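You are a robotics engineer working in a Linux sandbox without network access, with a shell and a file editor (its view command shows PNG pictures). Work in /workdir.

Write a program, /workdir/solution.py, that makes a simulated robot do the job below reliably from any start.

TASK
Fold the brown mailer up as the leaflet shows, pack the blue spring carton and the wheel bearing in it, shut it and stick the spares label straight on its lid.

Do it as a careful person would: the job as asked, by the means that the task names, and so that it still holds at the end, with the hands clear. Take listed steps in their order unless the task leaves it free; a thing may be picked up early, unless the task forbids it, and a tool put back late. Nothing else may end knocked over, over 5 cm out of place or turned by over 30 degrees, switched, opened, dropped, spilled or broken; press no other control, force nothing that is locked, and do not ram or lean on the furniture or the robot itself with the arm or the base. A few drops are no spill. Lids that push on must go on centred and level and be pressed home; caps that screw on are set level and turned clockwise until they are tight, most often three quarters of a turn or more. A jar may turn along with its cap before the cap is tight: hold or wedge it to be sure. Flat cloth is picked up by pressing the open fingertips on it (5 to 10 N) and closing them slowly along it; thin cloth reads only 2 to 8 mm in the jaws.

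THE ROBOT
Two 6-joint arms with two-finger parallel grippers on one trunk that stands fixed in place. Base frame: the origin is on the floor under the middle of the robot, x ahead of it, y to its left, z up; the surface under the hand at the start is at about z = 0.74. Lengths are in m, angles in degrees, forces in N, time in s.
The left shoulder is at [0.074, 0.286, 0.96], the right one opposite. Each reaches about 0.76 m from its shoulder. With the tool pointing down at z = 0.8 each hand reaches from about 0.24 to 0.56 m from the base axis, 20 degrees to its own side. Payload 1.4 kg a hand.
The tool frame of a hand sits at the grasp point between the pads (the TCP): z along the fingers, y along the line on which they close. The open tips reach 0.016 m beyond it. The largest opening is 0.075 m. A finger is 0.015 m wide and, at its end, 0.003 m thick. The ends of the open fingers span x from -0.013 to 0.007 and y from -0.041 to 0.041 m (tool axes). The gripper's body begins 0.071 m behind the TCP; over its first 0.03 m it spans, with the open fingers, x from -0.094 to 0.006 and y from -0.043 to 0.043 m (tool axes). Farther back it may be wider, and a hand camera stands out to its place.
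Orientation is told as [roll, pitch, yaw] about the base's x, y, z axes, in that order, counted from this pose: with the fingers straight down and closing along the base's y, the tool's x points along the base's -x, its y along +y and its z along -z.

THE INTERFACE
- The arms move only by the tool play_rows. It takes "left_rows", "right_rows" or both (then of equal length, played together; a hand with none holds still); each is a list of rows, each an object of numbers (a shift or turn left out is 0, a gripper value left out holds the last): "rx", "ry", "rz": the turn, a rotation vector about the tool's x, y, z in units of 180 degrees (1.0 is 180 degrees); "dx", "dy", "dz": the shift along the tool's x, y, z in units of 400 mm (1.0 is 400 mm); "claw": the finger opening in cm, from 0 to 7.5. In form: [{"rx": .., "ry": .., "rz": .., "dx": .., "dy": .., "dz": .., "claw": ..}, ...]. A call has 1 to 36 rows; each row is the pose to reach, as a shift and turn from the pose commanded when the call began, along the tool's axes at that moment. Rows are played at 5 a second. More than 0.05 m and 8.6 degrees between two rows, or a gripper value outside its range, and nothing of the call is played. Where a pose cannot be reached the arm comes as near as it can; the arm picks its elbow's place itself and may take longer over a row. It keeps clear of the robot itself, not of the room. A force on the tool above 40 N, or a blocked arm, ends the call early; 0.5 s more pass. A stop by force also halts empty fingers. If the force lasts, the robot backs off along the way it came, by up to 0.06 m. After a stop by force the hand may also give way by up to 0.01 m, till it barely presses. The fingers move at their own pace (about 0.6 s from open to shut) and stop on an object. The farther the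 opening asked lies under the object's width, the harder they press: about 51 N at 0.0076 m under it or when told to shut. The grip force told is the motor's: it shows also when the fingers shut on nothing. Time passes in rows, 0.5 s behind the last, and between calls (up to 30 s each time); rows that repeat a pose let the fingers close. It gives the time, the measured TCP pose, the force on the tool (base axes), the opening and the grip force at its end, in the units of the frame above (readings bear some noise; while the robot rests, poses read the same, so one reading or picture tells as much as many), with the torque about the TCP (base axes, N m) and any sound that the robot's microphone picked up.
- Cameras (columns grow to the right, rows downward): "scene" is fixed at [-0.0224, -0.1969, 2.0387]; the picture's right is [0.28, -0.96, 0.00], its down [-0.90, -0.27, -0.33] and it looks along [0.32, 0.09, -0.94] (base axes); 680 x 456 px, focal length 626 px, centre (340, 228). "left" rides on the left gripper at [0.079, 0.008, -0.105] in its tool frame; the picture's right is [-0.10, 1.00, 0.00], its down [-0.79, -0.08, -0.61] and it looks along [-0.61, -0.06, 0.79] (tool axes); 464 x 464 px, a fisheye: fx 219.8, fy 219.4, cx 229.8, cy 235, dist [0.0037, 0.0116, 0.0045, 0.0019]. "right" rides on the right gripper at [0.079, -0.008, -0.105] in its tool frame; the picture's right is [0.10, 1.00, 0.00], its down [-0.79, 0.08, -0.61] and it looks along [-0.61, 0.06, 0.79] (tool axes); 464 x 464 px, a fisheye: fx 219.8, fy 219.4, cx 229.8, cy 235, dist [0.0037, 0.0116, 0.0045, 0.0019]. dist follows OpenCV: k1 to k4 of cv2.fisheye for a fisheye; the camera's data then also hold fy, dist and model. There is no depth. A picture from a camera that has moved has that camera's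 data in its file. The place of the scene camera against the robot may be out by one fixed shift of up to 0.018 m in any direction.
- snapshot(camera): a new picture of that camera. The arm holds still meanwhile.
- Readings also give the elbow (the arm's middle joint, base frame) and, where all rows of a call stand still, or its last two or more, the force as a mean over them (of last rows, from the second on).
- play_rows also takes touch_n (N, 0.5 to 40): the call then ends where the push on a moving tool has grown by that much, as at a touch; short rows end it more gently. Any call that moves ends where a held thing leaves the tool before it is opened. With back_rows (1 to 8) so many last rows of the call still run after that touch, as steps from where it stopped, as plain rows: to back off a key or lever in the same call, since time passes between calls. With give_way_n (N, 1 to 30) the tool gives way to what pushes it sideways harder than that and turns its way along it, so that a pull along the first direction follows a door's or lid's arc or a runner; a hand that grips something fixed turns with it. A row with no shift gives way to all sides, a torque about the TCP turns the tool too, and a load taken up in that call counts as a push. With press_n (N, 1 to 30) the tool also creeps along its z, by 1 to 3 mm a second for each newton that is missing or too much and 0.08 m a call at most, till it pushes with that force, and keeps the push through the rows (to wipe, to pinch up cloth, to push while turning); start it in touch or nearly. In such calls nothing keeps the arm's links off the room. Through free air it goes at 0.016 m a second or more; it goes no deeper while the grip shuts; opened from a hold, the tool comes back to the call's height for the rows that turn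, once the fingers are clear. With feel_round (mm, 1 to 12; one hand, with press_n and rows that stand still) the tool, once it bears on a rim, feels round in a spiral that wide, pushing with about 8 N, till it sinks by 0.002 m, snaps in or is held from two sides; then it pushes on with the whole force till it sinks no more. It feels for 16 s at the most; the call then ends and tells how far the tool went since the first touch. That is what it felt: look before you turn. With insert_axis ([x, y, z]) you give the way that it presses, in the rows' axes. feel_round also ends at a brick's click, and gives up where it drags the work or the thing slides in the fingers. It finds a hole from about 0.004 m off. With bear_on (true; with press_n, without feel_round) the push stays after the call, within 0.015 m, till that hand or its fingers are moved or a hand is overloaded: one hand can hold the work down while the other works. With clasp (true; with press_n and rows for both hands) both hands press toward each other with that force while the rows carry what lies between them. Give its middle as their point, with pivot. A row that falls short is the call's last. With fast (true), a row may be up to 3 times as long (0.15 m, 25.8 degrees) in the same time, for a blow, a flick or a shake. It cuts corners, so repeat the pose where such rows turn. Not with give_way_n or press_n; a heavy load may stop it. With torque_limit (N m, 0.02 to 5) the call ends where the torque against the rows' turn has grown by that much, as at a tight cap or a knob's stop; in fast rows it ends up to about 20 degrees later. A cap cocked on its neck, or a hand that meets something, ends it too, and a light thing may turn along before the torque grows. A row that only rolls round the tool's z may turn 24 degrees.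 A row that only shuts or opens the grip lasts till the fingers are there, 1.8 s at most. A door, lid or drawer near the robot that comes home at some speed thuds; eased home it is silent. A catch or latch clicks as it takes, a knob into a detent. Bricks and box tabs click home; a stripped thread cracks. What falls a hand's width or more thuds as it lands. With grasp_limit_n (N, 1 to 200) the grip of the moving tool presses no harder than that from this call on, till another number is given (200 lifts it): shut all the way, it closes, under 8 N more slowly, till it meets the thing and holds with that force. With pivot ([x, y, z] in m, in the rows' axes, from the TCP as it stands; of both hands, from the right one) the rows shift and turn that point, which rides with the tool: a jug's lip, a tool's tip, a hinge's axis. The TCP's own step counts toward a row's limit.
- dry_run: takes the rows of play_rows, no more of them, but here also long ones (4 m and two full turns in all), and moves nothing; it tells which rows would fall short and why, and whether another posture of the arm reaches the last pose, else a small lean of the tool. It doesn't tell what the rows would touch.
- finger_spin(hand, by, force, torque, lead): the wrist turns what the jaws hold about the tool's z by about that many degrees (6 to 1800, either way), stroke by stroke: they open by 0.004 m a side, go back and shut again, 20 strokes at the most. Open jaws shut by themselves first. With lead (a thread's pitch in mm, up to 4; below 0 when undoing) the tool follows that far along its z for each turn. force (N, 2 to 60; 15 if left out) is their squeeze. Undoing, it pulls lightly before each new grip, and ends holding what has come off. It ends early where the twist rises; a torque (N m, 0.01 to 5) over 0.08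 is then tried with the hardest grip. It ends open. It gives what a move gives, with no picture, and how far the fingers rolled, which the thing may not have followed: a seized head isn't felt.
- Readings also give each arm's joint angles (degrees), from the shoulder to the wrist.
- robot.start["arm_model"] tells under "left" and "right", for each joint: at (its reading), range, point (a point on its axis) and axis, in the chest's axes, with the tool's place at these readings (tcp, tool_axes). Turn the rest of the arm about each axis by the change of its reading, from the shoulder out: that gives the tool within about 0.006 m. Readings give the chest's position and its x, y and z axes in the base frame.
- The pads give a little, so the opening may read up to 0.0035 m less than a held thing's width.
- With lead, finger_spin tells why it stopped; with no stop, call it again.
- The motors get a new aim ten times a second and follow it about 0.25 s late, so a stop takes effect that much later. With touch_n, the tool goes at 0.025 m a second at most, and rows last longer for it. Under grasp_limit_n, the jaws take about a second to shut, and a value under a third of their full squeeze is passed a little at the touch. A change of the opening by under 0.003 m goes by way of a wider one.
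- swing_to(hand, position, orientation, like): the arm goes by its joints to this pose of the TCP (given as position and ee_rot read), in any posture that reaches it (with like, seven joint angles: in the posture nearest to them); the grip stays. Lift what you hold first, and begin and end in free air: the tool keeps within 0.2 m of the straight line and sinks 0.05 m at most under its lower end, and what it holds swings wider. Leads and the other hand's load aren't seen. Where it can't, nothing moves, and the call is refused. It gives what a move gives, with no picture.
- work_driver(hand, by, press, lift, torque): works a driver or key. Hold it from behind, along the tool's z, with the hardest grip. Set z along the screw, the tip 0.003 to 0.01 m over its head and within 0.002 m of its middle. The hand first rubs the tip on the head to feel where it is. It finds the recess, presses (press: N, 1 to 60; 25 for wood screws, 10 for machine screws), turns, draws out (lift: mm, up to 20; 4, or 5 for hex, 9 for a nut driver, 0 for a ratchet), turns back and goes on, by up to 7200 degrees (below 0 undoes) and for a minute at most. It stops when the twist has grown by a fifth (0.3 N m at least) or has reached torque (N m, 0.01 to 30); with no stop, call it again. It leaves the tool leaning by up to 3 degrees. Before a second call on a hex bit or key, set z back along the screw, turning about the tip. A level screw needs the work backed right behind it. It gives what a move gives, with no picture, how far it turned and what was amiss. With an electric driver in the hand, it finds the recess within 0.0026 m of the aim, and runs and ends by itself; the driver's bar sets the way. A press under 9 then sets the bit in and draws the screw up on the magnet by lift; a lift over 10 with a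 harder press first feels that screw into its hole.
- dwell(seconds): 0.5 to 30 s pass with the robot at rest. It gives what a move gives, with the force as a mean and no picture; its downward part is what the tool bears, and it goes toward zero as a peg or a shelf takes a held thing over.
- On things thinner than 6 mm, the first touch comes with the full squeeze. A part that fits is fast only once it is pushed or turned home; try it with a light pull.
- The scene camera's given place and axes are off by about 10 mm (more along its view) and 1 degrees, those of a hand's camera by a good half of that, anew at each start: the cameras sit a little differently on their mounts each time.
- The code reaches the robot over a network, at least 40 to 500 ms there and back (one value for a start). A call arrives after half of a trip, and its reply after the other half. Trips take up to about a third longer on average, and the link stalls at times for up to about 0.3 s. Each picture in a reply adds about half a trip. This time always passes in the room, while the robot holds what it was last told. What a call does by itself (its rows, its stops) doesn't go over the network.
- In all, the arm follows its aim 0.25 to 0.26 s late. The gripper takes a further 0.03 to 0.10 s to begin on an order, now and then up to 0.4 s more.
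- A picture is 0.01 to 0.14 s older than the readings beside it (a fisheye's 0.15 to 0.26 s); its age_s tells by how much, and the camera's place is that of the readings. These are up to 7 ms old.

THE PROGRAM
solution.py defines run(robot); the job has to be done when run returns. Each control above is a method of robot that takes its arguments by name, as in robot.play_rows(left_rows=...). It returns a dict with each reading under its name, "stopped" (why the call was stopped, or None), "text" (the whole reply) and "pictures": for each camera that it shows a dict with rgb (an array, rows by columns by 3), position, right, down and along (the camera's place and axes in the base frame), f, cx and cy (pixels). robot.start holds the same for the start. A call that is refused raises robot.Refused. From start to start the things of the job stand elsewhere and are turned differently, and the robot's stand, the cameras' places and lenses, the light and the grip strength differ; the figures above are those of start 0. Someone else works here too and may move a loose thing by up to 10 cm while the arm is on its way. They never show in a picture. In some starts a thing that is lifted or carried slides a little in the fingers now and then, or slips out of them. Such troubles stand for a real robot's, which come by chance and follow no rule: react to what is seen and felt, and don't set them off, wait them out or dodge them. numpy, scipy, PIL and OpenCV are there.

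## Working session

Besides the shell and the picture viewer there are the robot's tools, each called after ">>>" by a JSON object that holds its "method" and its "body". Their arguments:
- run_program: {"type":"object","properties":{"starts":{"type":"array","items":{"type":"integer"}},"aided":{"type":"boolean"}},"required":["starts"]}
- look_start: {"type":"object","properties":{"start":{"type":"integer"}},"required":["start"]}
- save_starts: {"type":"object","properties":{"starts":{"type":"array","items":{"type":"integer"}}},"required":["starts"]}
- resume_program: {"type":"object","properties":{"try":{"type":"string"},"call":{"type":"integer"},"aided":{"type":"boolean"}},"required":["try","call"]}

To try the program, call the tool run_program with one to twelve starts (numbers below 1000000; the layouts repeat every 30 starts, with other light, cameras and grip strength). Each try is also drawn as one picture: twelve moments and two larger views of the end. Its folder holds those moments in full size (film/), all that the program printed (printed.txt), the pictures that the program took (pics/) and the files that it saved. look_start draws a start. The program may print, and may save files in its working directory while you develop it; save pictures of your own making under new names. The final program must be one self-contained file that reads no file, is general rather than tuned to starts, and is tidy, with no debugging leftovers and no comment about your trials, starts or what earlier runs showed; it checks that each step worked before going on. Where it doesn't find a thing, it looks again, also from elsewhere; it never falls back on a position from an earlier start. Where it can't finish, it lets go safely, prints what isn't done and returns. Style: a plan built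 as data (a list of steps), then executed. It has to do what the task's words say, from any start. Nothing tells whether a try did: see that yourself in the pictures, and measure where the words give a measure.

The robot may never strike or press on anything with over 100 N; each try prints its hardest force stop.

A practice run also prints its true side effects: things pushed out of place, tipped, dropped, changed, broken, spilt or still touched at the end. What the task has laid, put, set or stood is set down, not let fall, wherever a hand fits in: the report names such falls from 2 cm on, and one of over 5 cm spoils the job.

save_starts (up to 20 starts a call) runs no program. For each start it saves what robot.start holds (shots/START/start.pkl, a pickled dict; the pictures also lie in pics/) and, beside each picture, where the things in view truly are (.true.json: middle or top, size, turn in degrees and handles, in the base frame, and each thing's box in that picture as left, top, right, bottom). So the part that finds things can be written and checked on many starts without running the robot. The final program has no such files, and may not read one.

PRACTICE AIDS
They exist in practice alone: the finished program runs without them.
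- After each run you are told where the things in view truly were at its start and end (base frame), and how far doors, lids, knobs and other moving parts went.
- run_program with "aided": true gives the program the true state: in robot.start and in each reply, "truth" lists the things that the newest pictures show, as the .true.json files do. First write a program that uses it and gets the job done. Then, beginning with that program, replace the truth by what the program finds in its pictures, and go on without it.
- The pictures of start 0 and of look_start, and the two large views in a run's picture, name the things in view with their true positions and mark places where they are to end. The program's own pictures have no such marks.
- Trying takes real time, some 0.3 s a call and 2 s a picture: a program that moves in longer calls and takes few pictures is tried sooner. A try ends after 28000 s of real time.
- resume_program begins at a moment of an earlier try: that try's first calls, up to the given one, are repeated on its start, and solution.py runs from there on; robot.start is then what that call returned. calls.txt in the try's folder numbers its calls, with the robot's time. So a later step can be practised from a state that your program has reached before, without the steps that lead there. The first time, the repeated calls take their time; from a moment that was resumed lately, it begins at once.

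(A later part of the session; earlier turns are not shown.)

```bash
cd /workdir && cat src/opening.py
```

```text
# ------------------------------------------- finding the things and making room

# Where each thing is searched for at first: the middle of a region and how far it reaches in x and y.
REGIONS = {"carton": ((0.46, 0.15), (0.32, 0.6)), "bearing": ((0.46, 0.15), (0.32, 0.6)), "feeder": ((0.48, -0.27), (0.27, 0.3)),
           "leaflet": ((0.72, 0.05), (0.2, 0.38))}
LOOKOUTS = [(0.36, 0.1, 0.98, -20, -15), (0.36, 0.36, 0.98, 10, -15), (0.46, 0.14, 1.0, -10, -40), (0.44, 0.44, 1.0, 20, -35)]
STATIONS = sorted(product((0.34, 0.355, 0.37, 0.4, 0.43, 0.46), (0.06, 0.09, 0.12, 0.15, 0.18, 0.21), (-27, -20, -12, -4)),
                  key=lambda p: np.linalg.norm(np.subtract(p, (0.4, 0.14, -18)) * (1, 1, 0.002)))
CARRY_HEIGHT = 35

Load = namedtuple("Load", "name grip origin")


def lookout(side, x, y, z, yaw, pitch, roll=0):
    sign = -SIGN[side]
    return Spot(frame(attitude(sign * yaw, pitch, sign * roll), (x, sign * y, z)))


class Opening(Hands):
    """Looking round, and getting the loose things and the flat blank to where the hands can work."""

    def pictures(self):
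        """Pictures from one place after another, for as long as something is searched for."""
        yield self.shoot("scene")
        free = [side for side in SIDES if not self.holder or self.holder.side != side]
        for side in free:
            self.park(side)
        yield self.shoot("scene")
        for side in free:
            for place in LOOKOUTS:
                if self.travel(side, lookout(side, *place)):
                    yield self.shoot(side)
            self.park(side)

    def see(self, name, shot, anywhere=False):
        """Take a thing's place from a picture, if it shows there."""
        middle, reach = REGIONS[name]
        searches = [(self.things[name].pose, 0.13, 0.72 if name in ITEMS else 0.8)] if name in self.things else []
        for pose, reach, least in searches + [(frame(None, (*middle, TABLE + LOOKS[name].height)), reach, 0.8)] * anywhere:
            found = locate(shot, LOOKS[name], pose, reach)
            if found.agreement > least and found.score > 0.45:
                self.things[name] = Block(name, found.pose)
                return True
        return False

    def search(self, name, shots=()):
        if not any(self.see(name, shot, True) for shot in chain(shots, self.pictures())):
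            raise Fail(f"the {name} isn't to be seen")

    def search_mailer(self):
        for shot in self.pictures():
            guess, swing = placed(0.42, 0, heading(self.world.box())), 50 if self.has_station() else None
            found = locate(shot, mailer_looks(self.world), guess, (0.22, 0.35), swing, 2)
            if found.agreement > 0.75:
                self.world.put_box(*found.pose[:2, 3], heading(found.pose), 0.05, 5)
                if self.fit(shot):
                    return
        raise Fail("the mailer isn't to be seen")

    def find_mailer(self, *cameras):
        """Look with one camera after another till one shows the mailer, else search for it."""
        if not any(self.look(camera).found for camera in (*cameras, "scene", *(self.holder or ())[:1])):
            if self.holder:
                raise Fail("the mailer has moved in the fingers")
            self.search_mailer()

    def survey(self):
        """Fit the arms and the cameras to each other by views of the blank, then find everything else."""
        shots = []
        for side in SIDES:
            self.world.see_fingertips(Shot(self.robot.start["pictures"][side], side, self.world))
            self.park(side)
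        self.search_mailer()
        for side in SIDES:
            x, y, _ = carry(self.world.box(), BALANCE)
            for ahead, *rest in ((0, 0.94, -25, -8), (0.02, 0.89, 20, -20, -20)):
                self.go(side, lookout(side, np.clip(x + ahead, 0.34, 0.45), np.clip(0.125 - SIGN[side] * y, 0, 0.3), *rest), 3)
                shots.append(self.look(side))
            self.park(side)
        shots = [self.look("scene"), self.shoot("left"), self.shoot("right"), *shots]
        for shot in shots:
            shot.pose = self.world.camera(shot)
            shot.balance(self.whites[shot.camera])
        for name in REGIONS:
            self.search(name, shots)
        self.map_table(shots)
        self.station = need(self.choose([placed(*p) for p in STATIONS], self.station_margin, 0.0125), "there is no room to fold")

    def has_station(self):
        return self.station is not None

    def is_finished(self, part):
        return part in self.finished

    def is_at(self, place):
        return place in self.places and np.less(apart(self.world.box(), self.places[place]), (0.025, 9)).all()

    def clear_hands(self):
        """Put a carried item back, let go of the mailer and park the hands."""
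        if self.load:
            with suppress(Fail):
                self.put(self.load.origin)
        if self.load:
            below = self.tool("left") @ inverse(self.load.grip)
            self.set_down(frame(turn(UP, heading(below)), (*below[:2, 3], self.load.origin[2, 3])))
        for side in SIDES if self.holder and self.holder.side == "right" else SIDES[::-1]:
            self.back_off(side)
        if self.holder and self.holder.name == "tuck flap":
            self.expect({"tuck flap": min(self.world.fold("tuck flap"), max(self.holder.lag - 12, 33))}, 10)
        self.holder = None

    def recover(self, panels):
        self.clear_hands()
        if self.has_station():
            self.review(panels)

    def review(self, panels):
        """See again where everything is, and how the panels stand that were being worked on."""
        self.world.loosen_box(0.005, 2)
        self.world.loosen_folds(4)
        shot = self.inspect("scene", *panels)
        if not shot.found:
            self.search_mailer()
            shot = self.inspect("scene", *panels)
        for name in REGIONS:
            if name in self.things:
                self.see(name, shot)
            elif name not in self.finished:
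                self.search(name, [shot])

    def map_table(self, shots):
        """Find the table's near left corner, which the room's wall stands beside."""
        def edge(ticks, along, outward, contrast):
            points = spatial(np.add.outer(ticks, along * 1j) * outward)
            rises = np.hstack([shot.rise(points, 0.012 * spatial(np.complex128(outward), 0)) for shot in shots])
            return next((tick for tick, row in zip(ticks, rises) if (row < -contrast).sum() > 10 + (row >= -contrast).sum()), ticks[-1]) + 0.012

        near = -edge(np.arange(-0.4, -0.15, 0.003), np.arange(-0.5, 0.55, 0.01), -1, 0.1)
        left = edge(np.arange(0.5, 0.8, 0.003), -np.arange(near, 0.8, 0.01), 1j, 0.3)
        self.things["wall"] = Block("wall", placed(near, left, 0))

    def station_margin(self, box, least):
        """The room for raising the front and back walls at this place, once the items are out of the way."""
        with self.without(*ITEMS):
            return self.worst(least, lambda: self.fits([box]), lambda: (self.on_table(box[:3, 3]) - 0.04, "table's edge"),
                              lambda: self.back_way(box, least)[1], lambda: self.front_margin(box, least))

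    def is_at_station(self):
        box = self.world.box()
        near = np.less(apart(box, self.station), (0.03, 10)).all()
        return self.world.fold("back wall") >= 12 or (near and self.station_margin(box, 0.002)[0] > 0.002)

    def elbow_room(self, points):
        """How far points on the table are from where the mailer and the hands will be."""
        hand = self.balls_at("left", Site(self.station, Stance("left", "tuck flap", 1, -30, 0)).on(LOWEST, 74, claw=SCOOP_GAP))[0]
        low = hand[:, 2] - RADII < TABLE + 0.04
        taken = np.vstack([carry(box, BLANK.points[::3]) for box in (self.station, placed(*SIDE_PLACES["right"][0]))] + [hand[low]])
        room = cdist(points[:, :2], taken[:, :2]) - np.r_[np.zeros(len(taken) - low.sum()), RADII[low]]
        inner = np.linalg.norm(points[:, :2] - carry(self.station, BALANCE)[:2], axis=1) - 0.2
        return np.min([room.min(1), inner, points[:, 1] - 0.25], 0)

    def is_aside(self, name):
        return name in self.places and apart(self.things[name].pose, self.places[name])[0] < 0.02

    def grip_for(self, name, pitches, goals=lambda yaw: [], awkward=False):
        """A grip in which the left hand can take an item and bring it to the goals; if need be an awkward one."""
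        thing = self.things[name]
        bearing = np.degrees(np.angle(planar(thing.pose[:3, 3] - self.world.chains["left"].points[0])))
        yaws = sorted(range(0, 360, 180 if name == "carton" else 15), key=lambda a: abs(wrap(heading(thing.pose) + a - bearing)))

        def judge(grip, least):
            spots = [Spot(pose @ grip_on(name, *grip), claw=0.074 if pose is thing.pose else ITEMS[name][1], touch=())
                     for pose in (thing.pose, raised(thing.pose, 50), *goals(grip[0]))]
            return self.margin("left", spots, None, least)

        grips = list(product(yaws[:13], pitches))
        if awkward and name == "carton":
            grips += [(yaw + skew, pitch, short, roll) for roll in (0, 11, -11) for skew in (0, 20, -20) for short in (0, 0.022)
                      for yaw, pitch in grips]
        with self.without(name):
            return self.choose(grips, judge, 0.012)

    def free_place(self, name, grip):
        """A place on the table, out of the way, where the left hand can set an item down and take it again for packing."""
        points = spatial(np.add.outer(np.arange(0.2, 0.75, 0.01), 1j * np.arange(0.2, 0.75, 0.01)).ravel(), TABLE + LOOKS[name].height)
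        others = np.min([b.distance(points) for b in self.things.values() if b.name != name], 0)
        blank, shoulder = BLANK.distances(self.world.panels(), points).min(0), self.world.chains["left"].points[0]
        far = np.abs(planar(points - shoulder))
        worth = np.minimum(self.elbow_room(points), 0.11) + np.minimum(others - 0.09, 0) + 0.5 * np.minimum(blank, 0.1)
        worth = np.where((others > 0.05) & (blank > 0.05) & (self.on_table(points) > 0.045), worth - 0.15 * np.abs(far - 0.4), -1)

        def judge(pose, least):
            return self.margin("left", [Spot(pose @ g, claw=0.074, touch=()) for g in (grip, grip_on(name, yaw, PACK_PITCH))], None, least)

        yaw = heading(grip @ frame(DOWN))
        places = (frame(turn(UP, np.degrees(np.angle(planar(points[k] - shoulder))) + swivel - yaw), points[k])
                  for k in np.argsort(-worth)[:600] if worth[k] > -1 for swivel in (0, -30))
        with self.without(name):
            return need(self.choose(places, judge, 0.02), f"there is no free place for the {name}")

    def take(self, name, grip):
        """Lift an item with the left hand."""
        self.arrive("left", lambda: Spot(raised(self.things[name].pose, 55) @ grip, claw=0.074), name)
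        pose = self.things.pop(name).pose
        self.move("left", [Spot(raised(pose, 35) @ grip), Spot(pose @ grip)], 0.008, rest=2)
        self.move("left", [Spot(pose @ grip, claw=0)], rest=5, grasp_limit_n=ITEM_SQUEEZE)
        self.load = Load(name, grip, pose)
        self.move("left", [self.shifted("left", CARRY_HEIGHT)], 0.015)
        self.check_load()

    def bring(self, pose):
        """Carry the held item to a pose, and see there how it sits in the fingers."""
        name, grip, _ = self.load
        arrived = self.travel("left", Spot(pose @ grip))
        self.check_load()
        if not arrived:
            raise Fail(f"the {name} can't be brought to its place")
        shot = self.look("left")
        found = locate(shot, LOOKS[name], self.tool("left") @ inverse(grip), 0.025, 20)
        if found.agreement > 0.75 and found.score > 0.35:
            self.load = self.load._replace(grip=inverse(found.pose) @ self.tool("left"))

    def check_load(self):
        name = self.load.name
        if abs(self.gap("left") - ITEMS[name][1]) > 0.008:
            self.load = None
            raise Fail(f"the {name} isn't in the hand")

    def set_down(self, pose):
        """Lower the held item onto a place and open the fingers a little."""
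        name, grip, _ = self.load
        self.check_load()
        self.move("left", [Spot(raised(pose, 12) @ grip)], 0.015, rest=0)
        self.move("left", [Spot(pose @ grip, force=(0, 0, -2))], 0.005, rest=2)
        self.move("left", [Spot(pose @ grip, claw=ITEMS[name][1] + 0.009)], rest=3, grasp_limit_n=200)
        self.load = None

    def put(self, pose):
        name = self.load.name
        self.bring(raised(pose, CARRY_HEIGHT))
        self.set_down(pose)
        self.move("left", [self.shifted("left", 55)], 0.015)
        self.things[name] = Block(name, pose)
        self.see(name, self.shoot("left"))

    def put_aside(self, name):
        """Leave an item where it is if it is out of the way and handy there, else move it."""
        place = self.things[name].pose[None, :3, 3]
        if self.elbow_room(place)[0] < 0.025 + ITEMS[name][0] / 2 or self.grip_for(name, (PACK_PITCH,)) is None:
            self.move_aside(name)
        self.places[name] = self.things[name].pose

    def move_aside(self, name):
        grip = need(self.grip_for(name, (-22, PACK_PITCH, -10, -45, 5), awkward=True), f"the left hand can't get at the {name}")
        place = self.free_place(name, grip_on(name, *grip))
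        self.park("right")
        self.take(name, grip_on(name, *grip))
        self.put(place)

    def drag_way(self, box, goal):
        """How the left hand can draw the blank to the goal by its tuck flap: its stance and the places on the way."""
        def places(swerve):
            return [frame(None, (swerve * np.sin(np.pi * s), 0, 0)) @ blend(box, goal, s) for s in np.linspace(0, 1, 7)[1:]]

        def judge(way, least):
            stance, path = way
            spots = [Site(box, stance).on(LOWEST, 76), *(Site(p, stance).on(50) for p in (box, *path[1::2])),
                     Site(goal, stance).on(80), Site(goal, stance).on(45, 76)]
            room = min(self.fits(path[:-1]), (self.on_table(np.array([carry(p, BALANCE) for p in path])).min() - 0.02, "table's edge"))
            return self.worst(least, lambda: (room[0] + 0.008, room[1]), lambda: self.margin("left", spots, None, least))

        paths = [places(swerve) for swerve in (0, -0.03, 0.03, -0.06)]
        return self.choose(product(self.stances("tuck flap", (-25, -15, -35, -42), (0, 35, -35), ("left",)), paths), judge, 0.015)

    def within_reach(self):
        """Whether the left hand can get hold of the tuck flap and draw the blank to its station."""
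        box = self.world.box()
        if not self.has_handle() and self.pick_up_way(box, "tuck flap", ("left",), 0.012, 0.01) is None:
            return False
        return self.is_at_station() or self.drag_way(box, self.station) is not None

    def has_handle(self):
        """Whether the tuck flap stands far enough off the table to be taken."""
        return self.world.fold("tuck flap") >= RAISED or self.world.fold("back wall") >= 12

    def next_push(self, plan):
        box, lying = self.world.box(), self.world.panels()[:, 2, 2] > 0.99

        def judge(spots, least):
            sliding_well = all(trails(self.world.chains[side], s, s.force / SLIDE_PRESS + UP) for s in (spots[3], spots[-3]))
            return self.margin(side, spots[1::2], None, least) if sliding_well else (-1.0, "friction")

        for _, side, stroke, count in plan.options(box)[:150]:
            tips = carry(box, BALANCE + spatial(stroke.tips[:count + 1], 0))
            if lying[stroke.panel] and self.on_table(tips).min() > 0.02:
                attitudes = push_attitudes(self.world.chains[side], tips[count // 2], (0, 30, -30))
                axes = self.choose(attitudes, lambda a, least: judge(stroke.spots(box, a, count), least), 0.02, 0.008)
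                if axes is not None:
                    return side, stroke, axes, count
        raise Fail("the blank can't be pushed any nearer")

    def push_blank(self):
        """Push the flat blank by its edge, stroke by stroke, till its tuck flap is within reach."""
        plan = None
        for _ in range(12):
            if self.within_reach():
                return
            plan = plan or PushPlan(self)
            side, stroke, axes, count = self.next_push(plan)
            self.park(other(side))
            self.arrive(side, lambda: stroke.spots(self.world.box(), axes, count)[0])
            box = self.world.box()
            spots = stroke.spots(box, axes, count)
            if self.move(side, spots[:3], 0.006, rest=0) and self.move(side, spots[3:-2], 0.0105):
                self.move(side, spots[-2:], 0.015, rest=0)
            self.move(side, [self.shifted(side, 70)], rest=2)
            goal = stroke.after(box, count)
            self.world.put_box(*goal[:2, 3], heading(goal), 0.025, 10)
            self.find_mailer(side)
```

```bash
cd /workdir && cat src/moves.py
```

```text
# ------------------------------------------------------------- working the card

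SURPRISE = 45.0


class Fail(Exception):
    """A step can't be done."""


def need(thing, trouble):
    if thing is None:
        raise Fail(trouble)
    return thing


class Hands(Rig):
    """The moves that the steps of the job are made of."""

    def choose(self, options, judge, enough=0.025, least=0.002):
        """The first option with room enough, else the one with the most; None if none has any."""
        best, most = None, (least, "none")
        for option in options:
            room = judge(option, most[0])
            if room[0] > most[0]:
                best, most = option, room
            if room[0] >= enough:
                break
        self.chosen = most
        return best

    @staticmethod
    def worst(least, *tests):
        """The least room of several tests, taken in turn till one falls below least."""
        out = (1.0, "")
        for test in tests:
            out = min(out, test())
            if out[0] < least:
                break
        return out

    @contextmanager
    def without(self, *names):
        """Leave these things out of account for a while."""
        things = self.things
        self.things = {name: thing for name, thing in things.items() if name not in names}
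        try:
            yield
        finally:
            self.things = things

    def balls_at(self, side, spot, gap=0.003):
        return self.balls(side, self.world.readings_for(side, spot.pose), spot.claw or gap, self.command(side, spot))

    def fits(self, boxes, folds=None):
        """The least distance of the mailer, at these places, from the other things."""
        rims = np.vstack([BLANK.rim(self.world.supposing(box, folds or {}))[::2] for box in boxes])
        return min([(trunk_distance(rims).min(), "trunk")] + [(b.distance(rims).min(), b.name) for b in self.things.values()])

    def on_table(self, points):
        """How far points lie inside the table's near and left edges."""
        return ((points - self.things["wall"].pose[:3, 3])[..., :2] * (1, -1)).min(-1)

    def pick_up_way(self, box, name, sides, enough=0.025, least=0.002):
        """The stance in which a hand can pick up a flat flap, if there is one."""
        def judge(stance, least):
            spots = Site(box, stance).pick_up_path()
            tip = Site(box, stance).spot(LENGTH[name] + 6, 0).pose[:3, 3]
            return min(self.margin(stance.side, spots, None, least), (2 * self.on_table(tip), "table's edge"))

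        alongs = (35, -35, 60, -60) if name == "front wall" else (0,)
        return self.choose(self.stances(name, (-15, -25, -5), alongs, sides), judge, enough, least)

    def site(self, stance):
        return Site(self.world.box(), stance)

    def stances(self, name, pitches, alongs=(0,), sides=SIDES):
        return [Stance(s, name, f, p, a) for p, a, s, f in product(pitches, alongs, sides, (1, -1))]

    def look(self, camera, touching=False):
        """Take a picture and fit the mailer and the arm to it; unless a hand is on it, the mailer may be far from where it was."""
        shot = self.shoot(camera)
        self.fit(shot, touching)
        return shot

    def fit(self, shot, touching=False):
        world = self.world
        fit = follow_edges(world, shot)
        if fit.share < 0.93 or fit.surprise > SURPRISE:
            fits = [fit, follow_edges(world.loosened(0.002, 1, 5), shot), follow_edges(world.loosened(0.003, 1, 2, shot.camera), shot)]
            if (fit.share < 0.8 or fit.surprise > SURPRISE) and not (touching or self.holder):
                x = world.moved(locate(shot, mailer_looks(world), world.box(), 0.13, 40, 2).pose)
                fits += [follow_edges(w, shot, x, 10) for w in (world, world.loosened(0.05, 15, 2))]
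            fit = max(fits, key=lambda f: (f.count > 25) * f.share - f.surprise / SURPRISE / 10)
        shot.fit, shot.found = fit, fit.count > 25 and fit.share > 0.68
        if shot.found:
            world.absorb(fit.x, fit.cov)
            shot.pose = world.camera(shot)
        return shot.found

    def inspect(self, camera, *names):
        """Look at the mailer, and take these panels to stand at other angles where that suits the picture clearly better."""
        shot = self.look(camera)

        def gain(shape):
            change = (silhouette(shot, self.world.supposing(None, shape)) - outline) * shot.card
            return change.sum() - 0.5 * np.abs(change).sum()

        for name in names:
            outline = silhouette(shot, self.world.panels())
            best = max((s for s in shapes(name) if any(abs(s[n] - self.world.fold(n)) > 10 for n in s)), key=gain)
            if gain(best) > (25 if camera == "scene" else 150):
                self.expect(best, 8)
                self.fit(shot)
        return shot

    def expect(self, folds, spread):
        for name, angle in folds.items():
            self.world.put_fold(name, angle, spread)

    def go(self, side, spot, rest=2):
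        """Travel to a spot; a hand that doesn't get away is first drawn back, then lifted."""
        for up, back in ((0, 0), (10, 40), (60, 0)):
            if up and self.tool(side)[2, 3] < TABLE + 0.19:
                self.move(side, [self.shifted(side, up, back)], 0.02)
            if self.travel(side, spot, rest):
                return
        raise Fail(f"the {side} hand can't get to its place")

    def arrive(self, side, place, thing=None):
        """Go to a spot that is given against the mailer or another thing, and see from there that it hasn't moved."""
        spot = place()
        self.go(side, spot)
        if thing is None:
            self.find_mailer(side)
        elif not self.see(thing, self.look(side)):
            self.search(thing)
            self.go(side, spot)
        if np.greater(apart(place().pose, spot.pose), (0.028, 15)).any() or apart(self.tool(side), spot.pose)[0] > 0.045:
            raise Fail(f"the {thing or 'mailer'} has moved")

    def is_parked(self, side):
        return apart(self.tool(side), self.parks[side])[0] < 0.05

    def park(self, side):
        if not self.is_parked(side):
            self.go(side, Spot(self.parks[side]), 0)

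    def shifted(self, side, up=0.0, back=0.0, claw=None):
        """The hand's present pose, raised and drawn back along its fingers (mm)."""
        tool = self.tool(side)
        return Spot(frame(None, (up * UP - back * tool[:3, 2]) / 1000) @ tool, claw=None if claw is None else claw / 1000)

    def insist(self, side, spots, *args, **options):
        """A move through which the card may spring from between the fingers, which stops a call."""
        for spot in spots:
            self.move(side, [spot], *args, **options) or self.move(side, [spot], *args, **options)

    def holds_card(self, side):
        return 0.001 < self.gap(side) < 0.005

    def holds_wall(self, side):
        return 0.005 < self.gap(side) < 0.012

    def prise(self, stance, first, last):
        """Pinch a flat flap's edge against a finger pressed on its crease, and tilt it up a little; tells whether the edge was caught."""
        side, caught = stance.side, False
        self.arrive(side, lambda: self.site(stance).prising(14, first, 74, claw=74))
        site = self.site(stance)
        if self.move(side, [site.prising(0, first, 74), site.prising(0, first, 74, 21)], 0.006, 2.5):
            self.move(side, [site.prising(0, first, 70, 21, 0)], rest=4, grasp_limit_n=16)
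            for angle in (8, last):
                if self.gap(side) > 0.04 and self.squeeze(side) > 3:
                    caught = angle == last
                    self.move(side, [site.prising(0, angle, self.gap(side) * 1000, 22.5 - 0.19 * angle)], 0.012, 5, 0)
        self.move(side, [self.shifted(side, 3, 0, 74), self.shifted(side, 3, 12), self.shifted(side, 10, 30)], 0.015, 4)
        self.world.loosen_box(0.004, 1.5)
        self.expect({stance.name: max(5.0 * caught, self.world.fold(stance.name))}, 4)
        return caught

    def scoop(self, stance):
        """Slide the lower finger under a prised flap's edge, shut, and turn the flap up."""
        side = stance.side
        self.arrive(side, lambda: self.site(stance).scooping(-14, 14))
        self.move(side, [self.site(stance).scooping(-8, 4.5)], 0.004, 2.5)
        self.look(side)
        site, radius = self.site(stance), LENGTH[stance.name] - 11
        self.move(side, [site.scooping(8, 4, 1), site.scooping(14, 4.5, 1)], 0.004, 2.5)
        self.move(side, [site.spot(radius * 0.83, radius * 0.6, SCOOP_LEAN, claw=0)], rest=4, grasp_limit_n=200)
        if self.holds_card(side):
            self.move(side, [site.on(a, radius, 4) for a in steps(LOWEST, 72, 10)], 0.015)
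            self.expect({stance.name: 30}, 8)
        self.move(side, [site.on(42, radius, 1), site.on(42, radius, claw=36), site.on(42, 75)], 0.015)
        self.world.loosen_box(0.008, 2.5)

    def grasp(self, stance):
        """Take a raised flap deep between the fingers."""
        side = stance.side
        self.arrive(side, lambda: self.site(stance).on(max(LOWEST, self.world.fold(stance.name)), 74, claw=SCOOP_GAP, folds={}))
        site, angle = self.site(stance), max(LOWEST, self.world.fold(stance.name))
        self.move(side, [site.on(angle, 70, folds={}), site.on(angle, folds={})], 0.012)
        self.move(side, [site.on(angle, claw=0)], rest=4, grasp_limit_n=200)
        if not self.holds_card(side):
            raise Fail(f"the {side} hand missed the {stance.name}")
        self.holder, self.held_box = stance, site.box
        return site, angle

    def bend(self, site, first, last, press=4.0):
        return self.move(site.stance.side, [site.on(a, press=press) for a in steps(first, last, 10)], 0.015, rest=2)

    def release(self, site, angle):
        self.move(site.stance.side, [site.on(angle, DEEP + 2, claw=36), site.on(angle, 76)], 0.012)
        self.holder = None

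    def handle_now(self, stance, lowest, back=0.0, claw=None):
        """The spot that takes the tuck flap where it stands on the lid, the fingers being turned up at least so far."""
        wall, lid, flap = map(self.world.fold, ("back wall", "lid", "tuck flap"))
        return handle(self.world.box(), stance, wall, lag=max(flap, lowest - wall - lid), lid=lid, back=back, claw=claw, flap=flap)

    def seize(self, stance, lowest):
        """Take the tuck flap on the lifted lid."""
        side = stance.side
        self.arrive(side, lambda: self.handle_now(stance, lowest, 55, 50))
        self.move(side, [self.handle_now(stance, lowest, 45), self.handle_now(stance, lowest)], 0.012)
        self.move(side, [self.handle_now(stance, lowest, claw=0)], rest=4, grasp_limit_n=200)
        if not self.holds_card(side):
            self.expect({"tuck flap": 33}, 12)
            raise Fail(f"the {side} hand missed the tuck flap")
        self.holder, self.held_box = stance, self.world.box()

    def take_handle(self, stance):
        """Take the tuck flap and hold the back wall upright by it."""
        self.seize(stance, 105)
        first = self.handle_now(stance, 105)
        first.force = -5 * UP
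        self.move(stance.side, [first], rest=1)
        self.world.loosen_box(0.006, 1.5)

    def take_wall(self, stance):
        """Take the mailer by a finished side wall."""
        side = stance.side
        self.arrive(side, lambda: astride(self.world.box(), stance, 58, claw=40))
        box = self.world.box()
        self.move(side, [astride(box, stance, 50), astride(box, stance)], 0.012)
        self.move(side, [astride(box, stance, claw=0)], rest=7, grasp_limit_n=20)
        if not self.holds_wall(side):
            raise Fail(f"the {side} hand missed the side wall")
        self.holder, self.held_box = stance, box
        self.world.loosen_box(0.002, 1)

    def hold(self, stance):
        """See to it that the mailer is held down by this hand and panel."""
        if self.holder and self.holder[:2] != stance[:2]:
            self.let_go()
        if not self.holder:
            self.park(other(stance.side))
            {"tuck flap": self.take_handle, "front wall": self.grasp}.get(stance.name, self.take_wall)(stance)
            self.steady()

    def steady(self):
        """Press the held mailer down, see where it has come to lie, and bring its wall upright there."""
        self.hold_down()
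        self.find_mailer()
        slid = carry(inverse(self.held_box), self.world.box()[:3, 3])[1]
        if abs(slid) > 0.002 and self.holder.name == "tuck flap":
            self.held_box = self.held_box @ frame(None, (0, slid, 0))
            self.hold_down()

    def hold_down(self, press=6.0, wall=UPRIGHT):
        self.move(self.holder.side, [holding(self.held_box, self.holder, press, wall)], 0.012, 5, 2)
        if self.holder.name == "tuck flap":
            self.expect({"back wall": wall - 3, "lid": 3, "tuck flap": self.holder.lag}, 3)
        if press:
            self.check_hold()

    def check_hold(self):
        if self.gap(self.holder.side) < 0.001:
            raise Fail("the mailer has slipped from the fingers")

    def let_go(self):
        side, stance = self.holder.side, self.holder
        self.hold_down(0)
        if stance.name == "front wall":
            self.release(Site(self.held_box, stance), UPRIGHT)
        elif stance.name != "tuck flap":
            self.move(side, [astride(self.held_box, stance, 2, claw=36), astride(self.held_box, stance, 58)], 0.012)
        else:
            self.move(side, [handle(self.held_box, stance, claw=56, back=3), handle(self.held_box, stance, back=55)], 0.012)
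            self.expect({"back wall": 84, "lid": 2}, 4)
            self.expect({"tuck flap": stance.lag - 7}, 8)
            self.world.loosen_box(0.006, 2)
        self.holder = None
        self.world.loosen_box(0.002, 1)

    def back_off(self, side):
        """Open a hand that holds the mailer, draw it out of whatever it is in, and park it."""
        if not self.is_parked(side):
            if self.gap(side) > 0.001 and self.squeeze(side) > 2:
                self.insist(side, [self.shifted(side), self.shifted(side, claw=min(self.gap(side) * 1000 + 25, 74))], 0.012, rest=3)
            self.insist(side, [self.shifted(side, 8, 45)], 0.015, grasp_limit_n=200)
            self.park(side)

    def shift_box(self, goal):
        """The holding hand slides the mailer to another place."""
        motion = goal @ inverse(self.world.box())
        if np.greater(apart(goal, self.world.box()), (0.008, 3)).any():
            start, self.held_box = self.held_box, motion @ self.held_box
            way = [raised(blend(start, self.held_box, s), 2) for s in np.linspace(0, 1, 5)]
            self.move(self.holder.side, [holding(b, self.holder) for b in way + [self.held_box]], 0.015, 5)
            self.world.put_box(*goal[:2, 3], heading(goal), 0.007, 3)
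            self.steady()

    def sweep_path(self, box, name, stick, last, folds=None):
        return [sweeping(self.world, box, name, stick, a, 26 * (a == 0), folds=folds) for a in steps(0, last, 42)]

    def sweep(self, side, name, stick, last, push, seconds=0):
        """Push an ear or a wing round with the shut fingers, far enough and long enough for it to stay square."""
        def spot(angle, off=0.0, force=0.0):
            return sweeping(self.world, self.world.box(), name, stick, angle, off, force)

        self.arrive(side, lambda: spot(self.world.fold(name), 26))
        first = self.world.fold(name)
        self.move(side, [spot(first, 16), spot(first, 2)], 0.012)
        self.move(side, [spot(a, 0, push) for a in steps(first, 120, 12)], 0.012, 5, 0)
        self.move(side, [spot(a, 0, push) for a in steps(120, last, 12)[1:]], 0.012, 5, 0 if seconds else 12)
        if seconds:
            self.trace(side, [spot(last, 0, push)] * 3)
            self.dwell(seconds)
        self.move(side, [spot(a) for a in steps(last, 80, 14)] + [spot(80, 8)], 0.02, rest=0)
        self.move(side, [self.shifted(side, 30, 25)], 0.02)
        self.expect({name: settled(last) + 0.4 * seconds}, 5)
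        self.world.loosen_box(0.003, 1.5)
        self.inspect(side, name)
```

```bash
cd /workdir && cat src/spots.py
```

```text
# ------------------------------------------------------ where the fingers go

Stance = namedtuple("Stance", "side name flip pitch along lag", defaults=[0.0])
Stick = namedtuple("Stick", "toward follow lean camera out up")
LENGTH = {"front wall": 59.0, "tuck flap": 54.0, "left inner wall": 57.8, "right inner wall": 57.8}
SCOOP_LEAN, SCOOP_GAP, DEEP, UPRIGHT = 52.0, 30.0, 30.0, 88.0
LOWEST = 90 - SCOOP_LEAN
FLAP_BEND, TUCK_DEPTH, TUCK_GAP, BACKING = 104.0, 32.0, 44.0, 26.0
LID_PANELS = ("back wall", "lid", "tuck flap")
ROLLED, SPRUNG, PINCH_HEIGHT = (90, 80, 99), (51, 55, 62), 21.0
SKIN = np.array([(x, finger * (3 + 0.25 * s), 16 - s) for s in range(0, 76, 2) for finger in (-1, 0, 1)
                 for x in np.linspace(6, -2 - 0.77 * s, 5)]) / 1000
PACK_PITCH, ITEM_SQUEEZE, RAISED = -35.0, 30, 20.0
PACKED = {"carton": -0.029, "bearing": 0.031}
LABEL_PLACE = (0.017, 0.0, 0.0622)


def settled(angle):
    """Where a crease comes to rest after it was bent this far."""
    return 0.565 * (angle - 9)


def raised(pose, millimetres):
    return frame(None, millimetres / 1000 * UP) @ pose


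def assuming(spots, folds):
    for spot in spots:
        spot.folds = {**folds, **spot.folds}
    return spots


class Site:
    """Spots at a crease that lies on the table: u outward from it and z up, in mm.

    The stance tells which finger is the outer one, how the hand is pitched and where along the crease it works.
    """

    def __init__(self, box, stance):
        k = BLANK.index[stance.name]
        self.box, self.stance = box, stance
        across = stance.flip * BLANK.runs[k]
        self.frame = box @ frame(np.c_[np.cross(across, UP), across, UP], BLANK.pivots[k] * (1, 1, 0))

    def spot(self, u, z, lean=0.0, finger=0, gap=0.0, push=(0, 0), claw=None, folds=None, touch=None):
        """The middle of the fingertips, or the outer (1) or inner (-1) one, at u and z."""
        flip, pitch, along = self.stance[2:5]
        axes = turn((1, 0, 0), -flip * lean) @ attitude(pitch=pitch)
        point = np.array([0.004, flip * finger * gap / 2000, TIP])
        pose = self.frame @ frame(axes, np.array([along, flip * u, z]) / 1000 - axes @ point)
        return Spot(pose, point, self.frame[:3, :3] @ (0, flip * push[0], push[1]),
                    None if claw is None else claw / 1000, self.box, folds, touch or (self.stance.name,))

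    def on(self, angle, radius=DEEP, press=0.0, claw=None, folds=None):
        """The fingers along the flap as it stands at this angle."""
        cos, sin = cos_sin(angle)
        return self.spot(radius * cos, 1.5 + radius * sin, 90 - angle, push=(0, -press), claw=claw,
                         folds={self.stance.name: angle} if folds is None else folds)

    def prising(self, height, roll, gap, press=0.0, claw=None):
        return self.spot(LENGTH[self.stance.name] - 68, 3 + height, -roll, -1, gap, (0, -press), claw)

    def scooping(self, inside, height, push=0.0):
        return self.spot(LENGTH[self.stance.name] - inside, height, SCOOP_LEAN, 1, SCOOP_GAP, (-push, 0), SCOOP_GAP)

    def pick_up_path(self):
        return [self.prising(0, -3.5, 74, 21, 74), self.prising(0, 17, 60, 20, 60), self.scooping(-14, 4),
                self.scooping(14, 4), self.on(70, 45, 4, 3)]

    def bend_path(self, first, last):
        return [self.on(first, 72, claw=SCOOP_GAP)] + [self.on(a, press=4, claw=3) for a in steps(first, last, 35)]


def handle(box, stance, wall=UPRIGHT, push=(0, 0), lag=None, lid=0.0, back=0.0, claw=None, flap=None):
    """The tuck flap between the fingers, with the back wall at this angle and the hand lag degrees further round."""
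    lag = stance.lag if lag is None else lag
    flap = lag if flap is None else flap
    links = ((59.2, wall), (109.3, wall + lid), (DEEP, wall + lid + flap), (back, wall + lid + lag))
    u, z = sum(length * np.array(cos_sin(angle)) for length, angle in links)
    return Site(box, stance._replace(name="back wall")).spot(
        u, 1.5 + z, 90 - wall - lid - lag, push=push, claw=claw,
        folds={"back wall": wall, "lid": lid, "tuck flap": flap}, touch=("tuck flap",))


def holding(box, stance, press=0.0, wall=UPRIGHT):
    """A hand that has the mailer by its front wall, by its tuck flap or by a finished side wall."""
    if stance.name == "front wall":
        return Site(box, stance).on(wall, press=press)
    if stance.name == "tuck flap":
        return handle(box, stance, wall, (0, -press))
    return astride(box, stance, 0, press)


def side_panels(side):
    return [f"{side} {n}" for n in ("outer wall", "wall top", "inner wall", "front ear", "back ear")]


def shapes(name):
    """The angles at which a panel may be found; for a side wall, those of all its three parts."""
    if not name.endswith("outer wall"):
        ajar = [{"lid": angle, "tuck flap": 48} for angle in range(21, 71, 7) if name == "lid"]
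        return [{name: angle} for angle in range(0, 106, 7)] + ajar
    straight = [(angle, 0, 0) for angle in range(0, 60, 7)]
    return [dict(zip(side_panels(name.split()[0]), shape)) for shape in (*straight, (48, 30, 15), SPRUNG, ROLLED)]


def astride(box, stance, back=0.0, press=0.0, claw=None):
    """The fingers on both sides of a finished side wall, or drawn back from there."""
    spot = Site(box, stance).spot(-3.4, DEEP, push=(0, -press), claw=claw, touch=side_panels(stance.name.split()[0]))
    spot.pose = spot.pose @ frame(None, (0, 0, -back / 1000))
    return spot


def floor_finger(box, yaw, pitch, along, height, press=0.0):
    """The shut fingers over the middle of the floor, pointing down and toward the lid."""
    axes, point = attitude(90 + yaw, pitch), np.array([0.004, 0, TIP])
    pose = box @ frame(axes, np.array([along, -6 - 0.6 * max(height - 16, 0), height]) / 1000 - axes @ point)
    return Spot(pose, point, -press * UP, 0.0, box, None, ("floor",))


def sweeping(world, box, name, stick, angle, off=0.0, push=0.0, folds=None):
    """The shut fingers against the outside of an ear or a wing that stands at this angle."""
    sign, k = SIGN[name.split()[0]], BLANK.index[name]
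    toward, camera = stick.toward - stick.follow * max(angle, 0), stick.camera
    if sign < 0:
        toward, camera = 180 - toward, 180 - camera
    cos, sin = cos_sin(toward)
    axes = box[:3, :3] @ turn((-sin, cos, 0), stick.lean) @ attitude(camera + 180)
    folds = {**(folds or {}), name: angle}
    panel = world.supposing(box, folds)[k]
    pose = frame(axes, carry(panel, (sign * stick.out / 1000, stick.up / 1000, 0)) - axes @ (0.002, 0, TIP))
    skin = carry(inverse(panel) @ pose, SKIN)
    depth = skin[BLANK.panel_at(skin) == k, 2].max(initial=0.0) + off / 1000
    return Spot(frame(None, -depth * panel[:3, 2]) @ pose, force=push * panel[:3, 2], claw=0, box=box, folds=folds,
                touch=(name,))


STICKS = {"front ear": [Stick(-35, 0, 28, -80, 127, -85)],
          "back ear": [Stick(-8, 0.45, 53, -95, 127, 85)],
          "lid wing": [Stick(t, f, lean, camera, 120, 180) for lean in (55, 68, 42) for t, f in ((0, 0.45), (-20, 0.3))
                       for camera in (-95, -60)]}


def tipped(box, side, angle):
    """The mailer stood up on the crease of one side."""
    return box @ about((0, SIGN[side], 0), (SIGN[side] * 0.0933, 0, CARD / 2), angle)


class Roll:
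    """The spots of one hand that stands a side wall up and rolls it over the ears."""

    def __init__(self, box, side, pitch=-34):
        self.site = Site(box, Stance(side, f"{side} outer wall", -SIGN[side], pitch, 0))
        self.names = side_panels(side)

    def spot(self, u, z, lean, finger, gap, folds, push=(0, 0), claw=None):
        return self.site.spot(u, z, lean, finger, gap, push, gap if claw is None else claw,
                              dict(zip(self.names, folds)), self.names)

    def under(self, angle, flap, radius=104.0, push=1.2):
        cos, sin = cos_sin(angle)
        return self.spot(radius * cos + 4 * sin, radius * sin - 4 * cos, np.interp(angle, (40, 88), (38, 45)), 0, 0,
                         (max(flap, angle + 5), 0, 0), (-push * sin, push * cos))

    def behind(self, angle, back=0.0):
        """The open fingers round a flap that is curled already, or drawn back from there."""
        cos, sin = cos_sin(angle)
        u, z = np.array([44 * cos + 8 * sin, 44 * sin - 8 * cos]) + back * np.array(cos_sin(40))
        return self.spot(u, z, 50, 1, 74, (angle, 55, 50))

    def opening(self):
        return [self.spot(9, 96, 45, 0, 0, (88, 0, 0), (-1.2, 0))] + [
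            self.spot(3, 94, 45, -1, gap, (90, 0, 0), (-1.5, 0)) for gap in (12, 24, 36, 48, 60)]

    def over(self):
        return [self.spot(-12, 94, 45, -1, 60, (90, 10, 10), (-3, -1)),
                self.spot(-26, 88, 45, -1, 60, (90, 20, 20), (-3, -2)),
                self.spot(2.5, 35, 45, 1, 60, (90, 35, 35), (-2, -3))]

    def down(self, press=3.0):
        return [self.spot(2.5, z, lean, 1, gap, (90, fold, fold), (-1, -press))
                for lean, gap, z, fold in ((30, 52, 32, 48), (15, 46, 28, 62), (0, 40, 23, 72))]

    def shutting(self, rise):
        return [self.spot(2, PINCH_HEIGHT + rise, 0, 1, gap, (90, 90, 90), (0, -1)) for gap in (34, 27, 21)] + [
            self.spot(2, PINCH_HEIGHT + rise, 0, 1, 9, (90, 90, 90), claw=0)]

    def seating(self, rise, claw, push=(0, 0)):
        return self.site.spot(-3.4, PINCH_HEIGHT + rise, push=push, claw=claw, folds=dict(zip(self.names, ROLLED)), touch=self.names)

    def leaving(self):
        spots = [self.spot(u, z, lean, 0, 34, (90, 90, 90)) for u, z, lean in ((-3, 18, 0), (-3, 50, 7), (-6, 82, 22))]
        for spot, forward in zip(spots, (0, 0.012, 0.012)):
            spot.pose = frame(None, -forward * self.site.box[:3, 1]) @ spot.pose
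        return spots

    def topping(self, height, press=0.0):
        """The side of the shut fingers across the top of the wall."""
        return self.spot(-21, 60 + height, 52, 0, 0, (90, 90, 90), (0, -press))

    def outline(self):
        return [self.under(10, 20, 145, 0), self.under(45, 20), self.opening()[-1], self.over()[-1], *self.down()[1:]]


def lid_corner(wall, lid):
    """The tuck flap's crease as u + iz (mm), and the way in which the lid runs to it."""
    up, along = np.exp(1j * np.radians([wall, wall + lid]))
    return 1.5j + 59.2 * up + 109.3 * along, along


def straddling(box, stance, wall, lid, flap, gap=TUCK_GAP, axis=None, off=0.0, rest=0.0):
    """The front fingertip on the outside of the tuck flap, pushing as its crease and the lid's need it.

    Unless the fingers' angle is given (as axis, 90 being upright), the back fingertip lies on the lid.
    The farther down the lid rests by itself (rest), the weaker is its spring.
    """
    corner, along = lid_corner(wall, lid)
    cos, sin = cos_sin(flap)
    over = along * complex(cos, sin)
    deeper = np.clip(rest / 2.5, 0, 14) * np.interp(flap, (90, 110), (1, 0.2))
    depth, gap = TUCK_DEPTH + deeper, gap + deeper
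    tip = corner + over * (depth - 1j * (1.5 + off))
    if axis is None:
        axis = wall + lid - 90 + np.degrees(np.arcsin((((tip - corner) / along).imag + 1.5) / gap))
    tip -= 3j * over * max(np.cos(np.radians(wall + lid + flap - axis)), 0)
    across = 2.9 * max(flap - settled(FLAP_BEND), 0) / depth
    spring = (150 + 0.4 * lid) * np.clip((lid - rest) / (9 + 0.77 * max(rest, 0)), 0, 1)
    drag = (spring - across * (depth + 109.3 * cos)) / (109.3 * sin)
    push = over * complex(drag, across) * (off == 0)
    return Site(box, stance).spot(tip.real, tip.imag, 90 - axis, -1, gap, (push.real, push.imag), gap,
                                  dict(zip(LID_PANELS, (wall, lid, flap))), LID_PANELS[1:])


def on_lid(box, stance, lid, axis, gap, height=0.0, press=0.0):
    """The back fingertip on the lid, whose flap is in the mailer."""
    cos, sin = cos_sin(lid)
    u, z = (-70 * sin + (1.5 + height) * cos, 60.7 + 70 * cos + (1.5 + height) * sin)
    return Site(box, stance).spot(u, z, 90 - axis, 1, gap, (-press * cos, -press * sin), gap,
                                  dict(zip(LID_PANELS, (90, lid, np.interp(lid, (70, 90), (100, 88))))), LID_PANELS[1:])


def backing(box, stance, off=0.0, height=0.0, press=0.0):
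    """The open hand behind the back wall, with its fingertips on the table."""
    return Site(box, stance).spot(BACKING + off, height, -2, -1, 74, (0, -press), 74, touch=("back wall", "lid"))


def dabbing(label, yaw, x, y, height, press=0.0):
    """The shut fingers on a point of the label (mm from its middle)."""
    axes, point = attitude(heading(label) + yaw, -35), np.array([0.005, 0, TIP])
    return Spot(frame(axes, carry(label, np.array([x, y, height]) / 1000) - axes @ point), point, -press * UP, 0, touch=("lid",))


def grip_on(name, yaw, pitch, short=0.0, roll=0.0):
    """The hand's pose in an item's frame, perhaps short of its middle and leaning to one side."""
    axes = turn(UP, yaw) @ turn((1, 0, 0), roll) @ attitude(0, pitch)
    low = 0.0035 + 0.035 * abs(cos_sin(roll)[1]) - ITEMS[name][2] / 2
    return frame(axes, low * UP - axes @ (0.004, 0, TIP) + axes[:, 0] * (1, 1, 0) * (0.004 + short))


class Tab(Site):
    """Spots at the free end of the label: u outward from that end and z over the label, in mm."""

    def __init__(self, label, stance):
        self.box, self.stance = None, stance
        across = np.array([0.0, -stance.flip, 0.0])
        self.frame = label @ frame(np.c_[np.cross(across, UP), across, UP], (0, -LABEL[1] / 2, 0))

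    def taking(self, lean):
        """From the free air in front of the feeder, round the label's end, and off with it."""
        cos = cos_sin(lean)[0]
        way = ((25, 90, 30), (22, 22 * cos, 30), (2, 2, 30), (-2.5 - 15 * cos, 0, 30), (-8, 7, 0), (0, 14, 0), (15, 34, 0), (25, 90, 0))
        return [self.spot(u, z, lean, claw=claw, touch=("feeder",) if u < 5 else None) for u, z, claw in way]

    def laying(self, lean):
        """Down till the label's far half lies on the lid, and away from its end."""
        way = ((-14, 90, 0), (-14, 68, 0), (-14, 17, 0), (-14, 19, 16), (1, 21, 16), (14, 26, 16), (42, 36, 16))
        return [self.spot(u, z, lean, claw=claw, touch=("lid",)) for u, z, claw in way]
```

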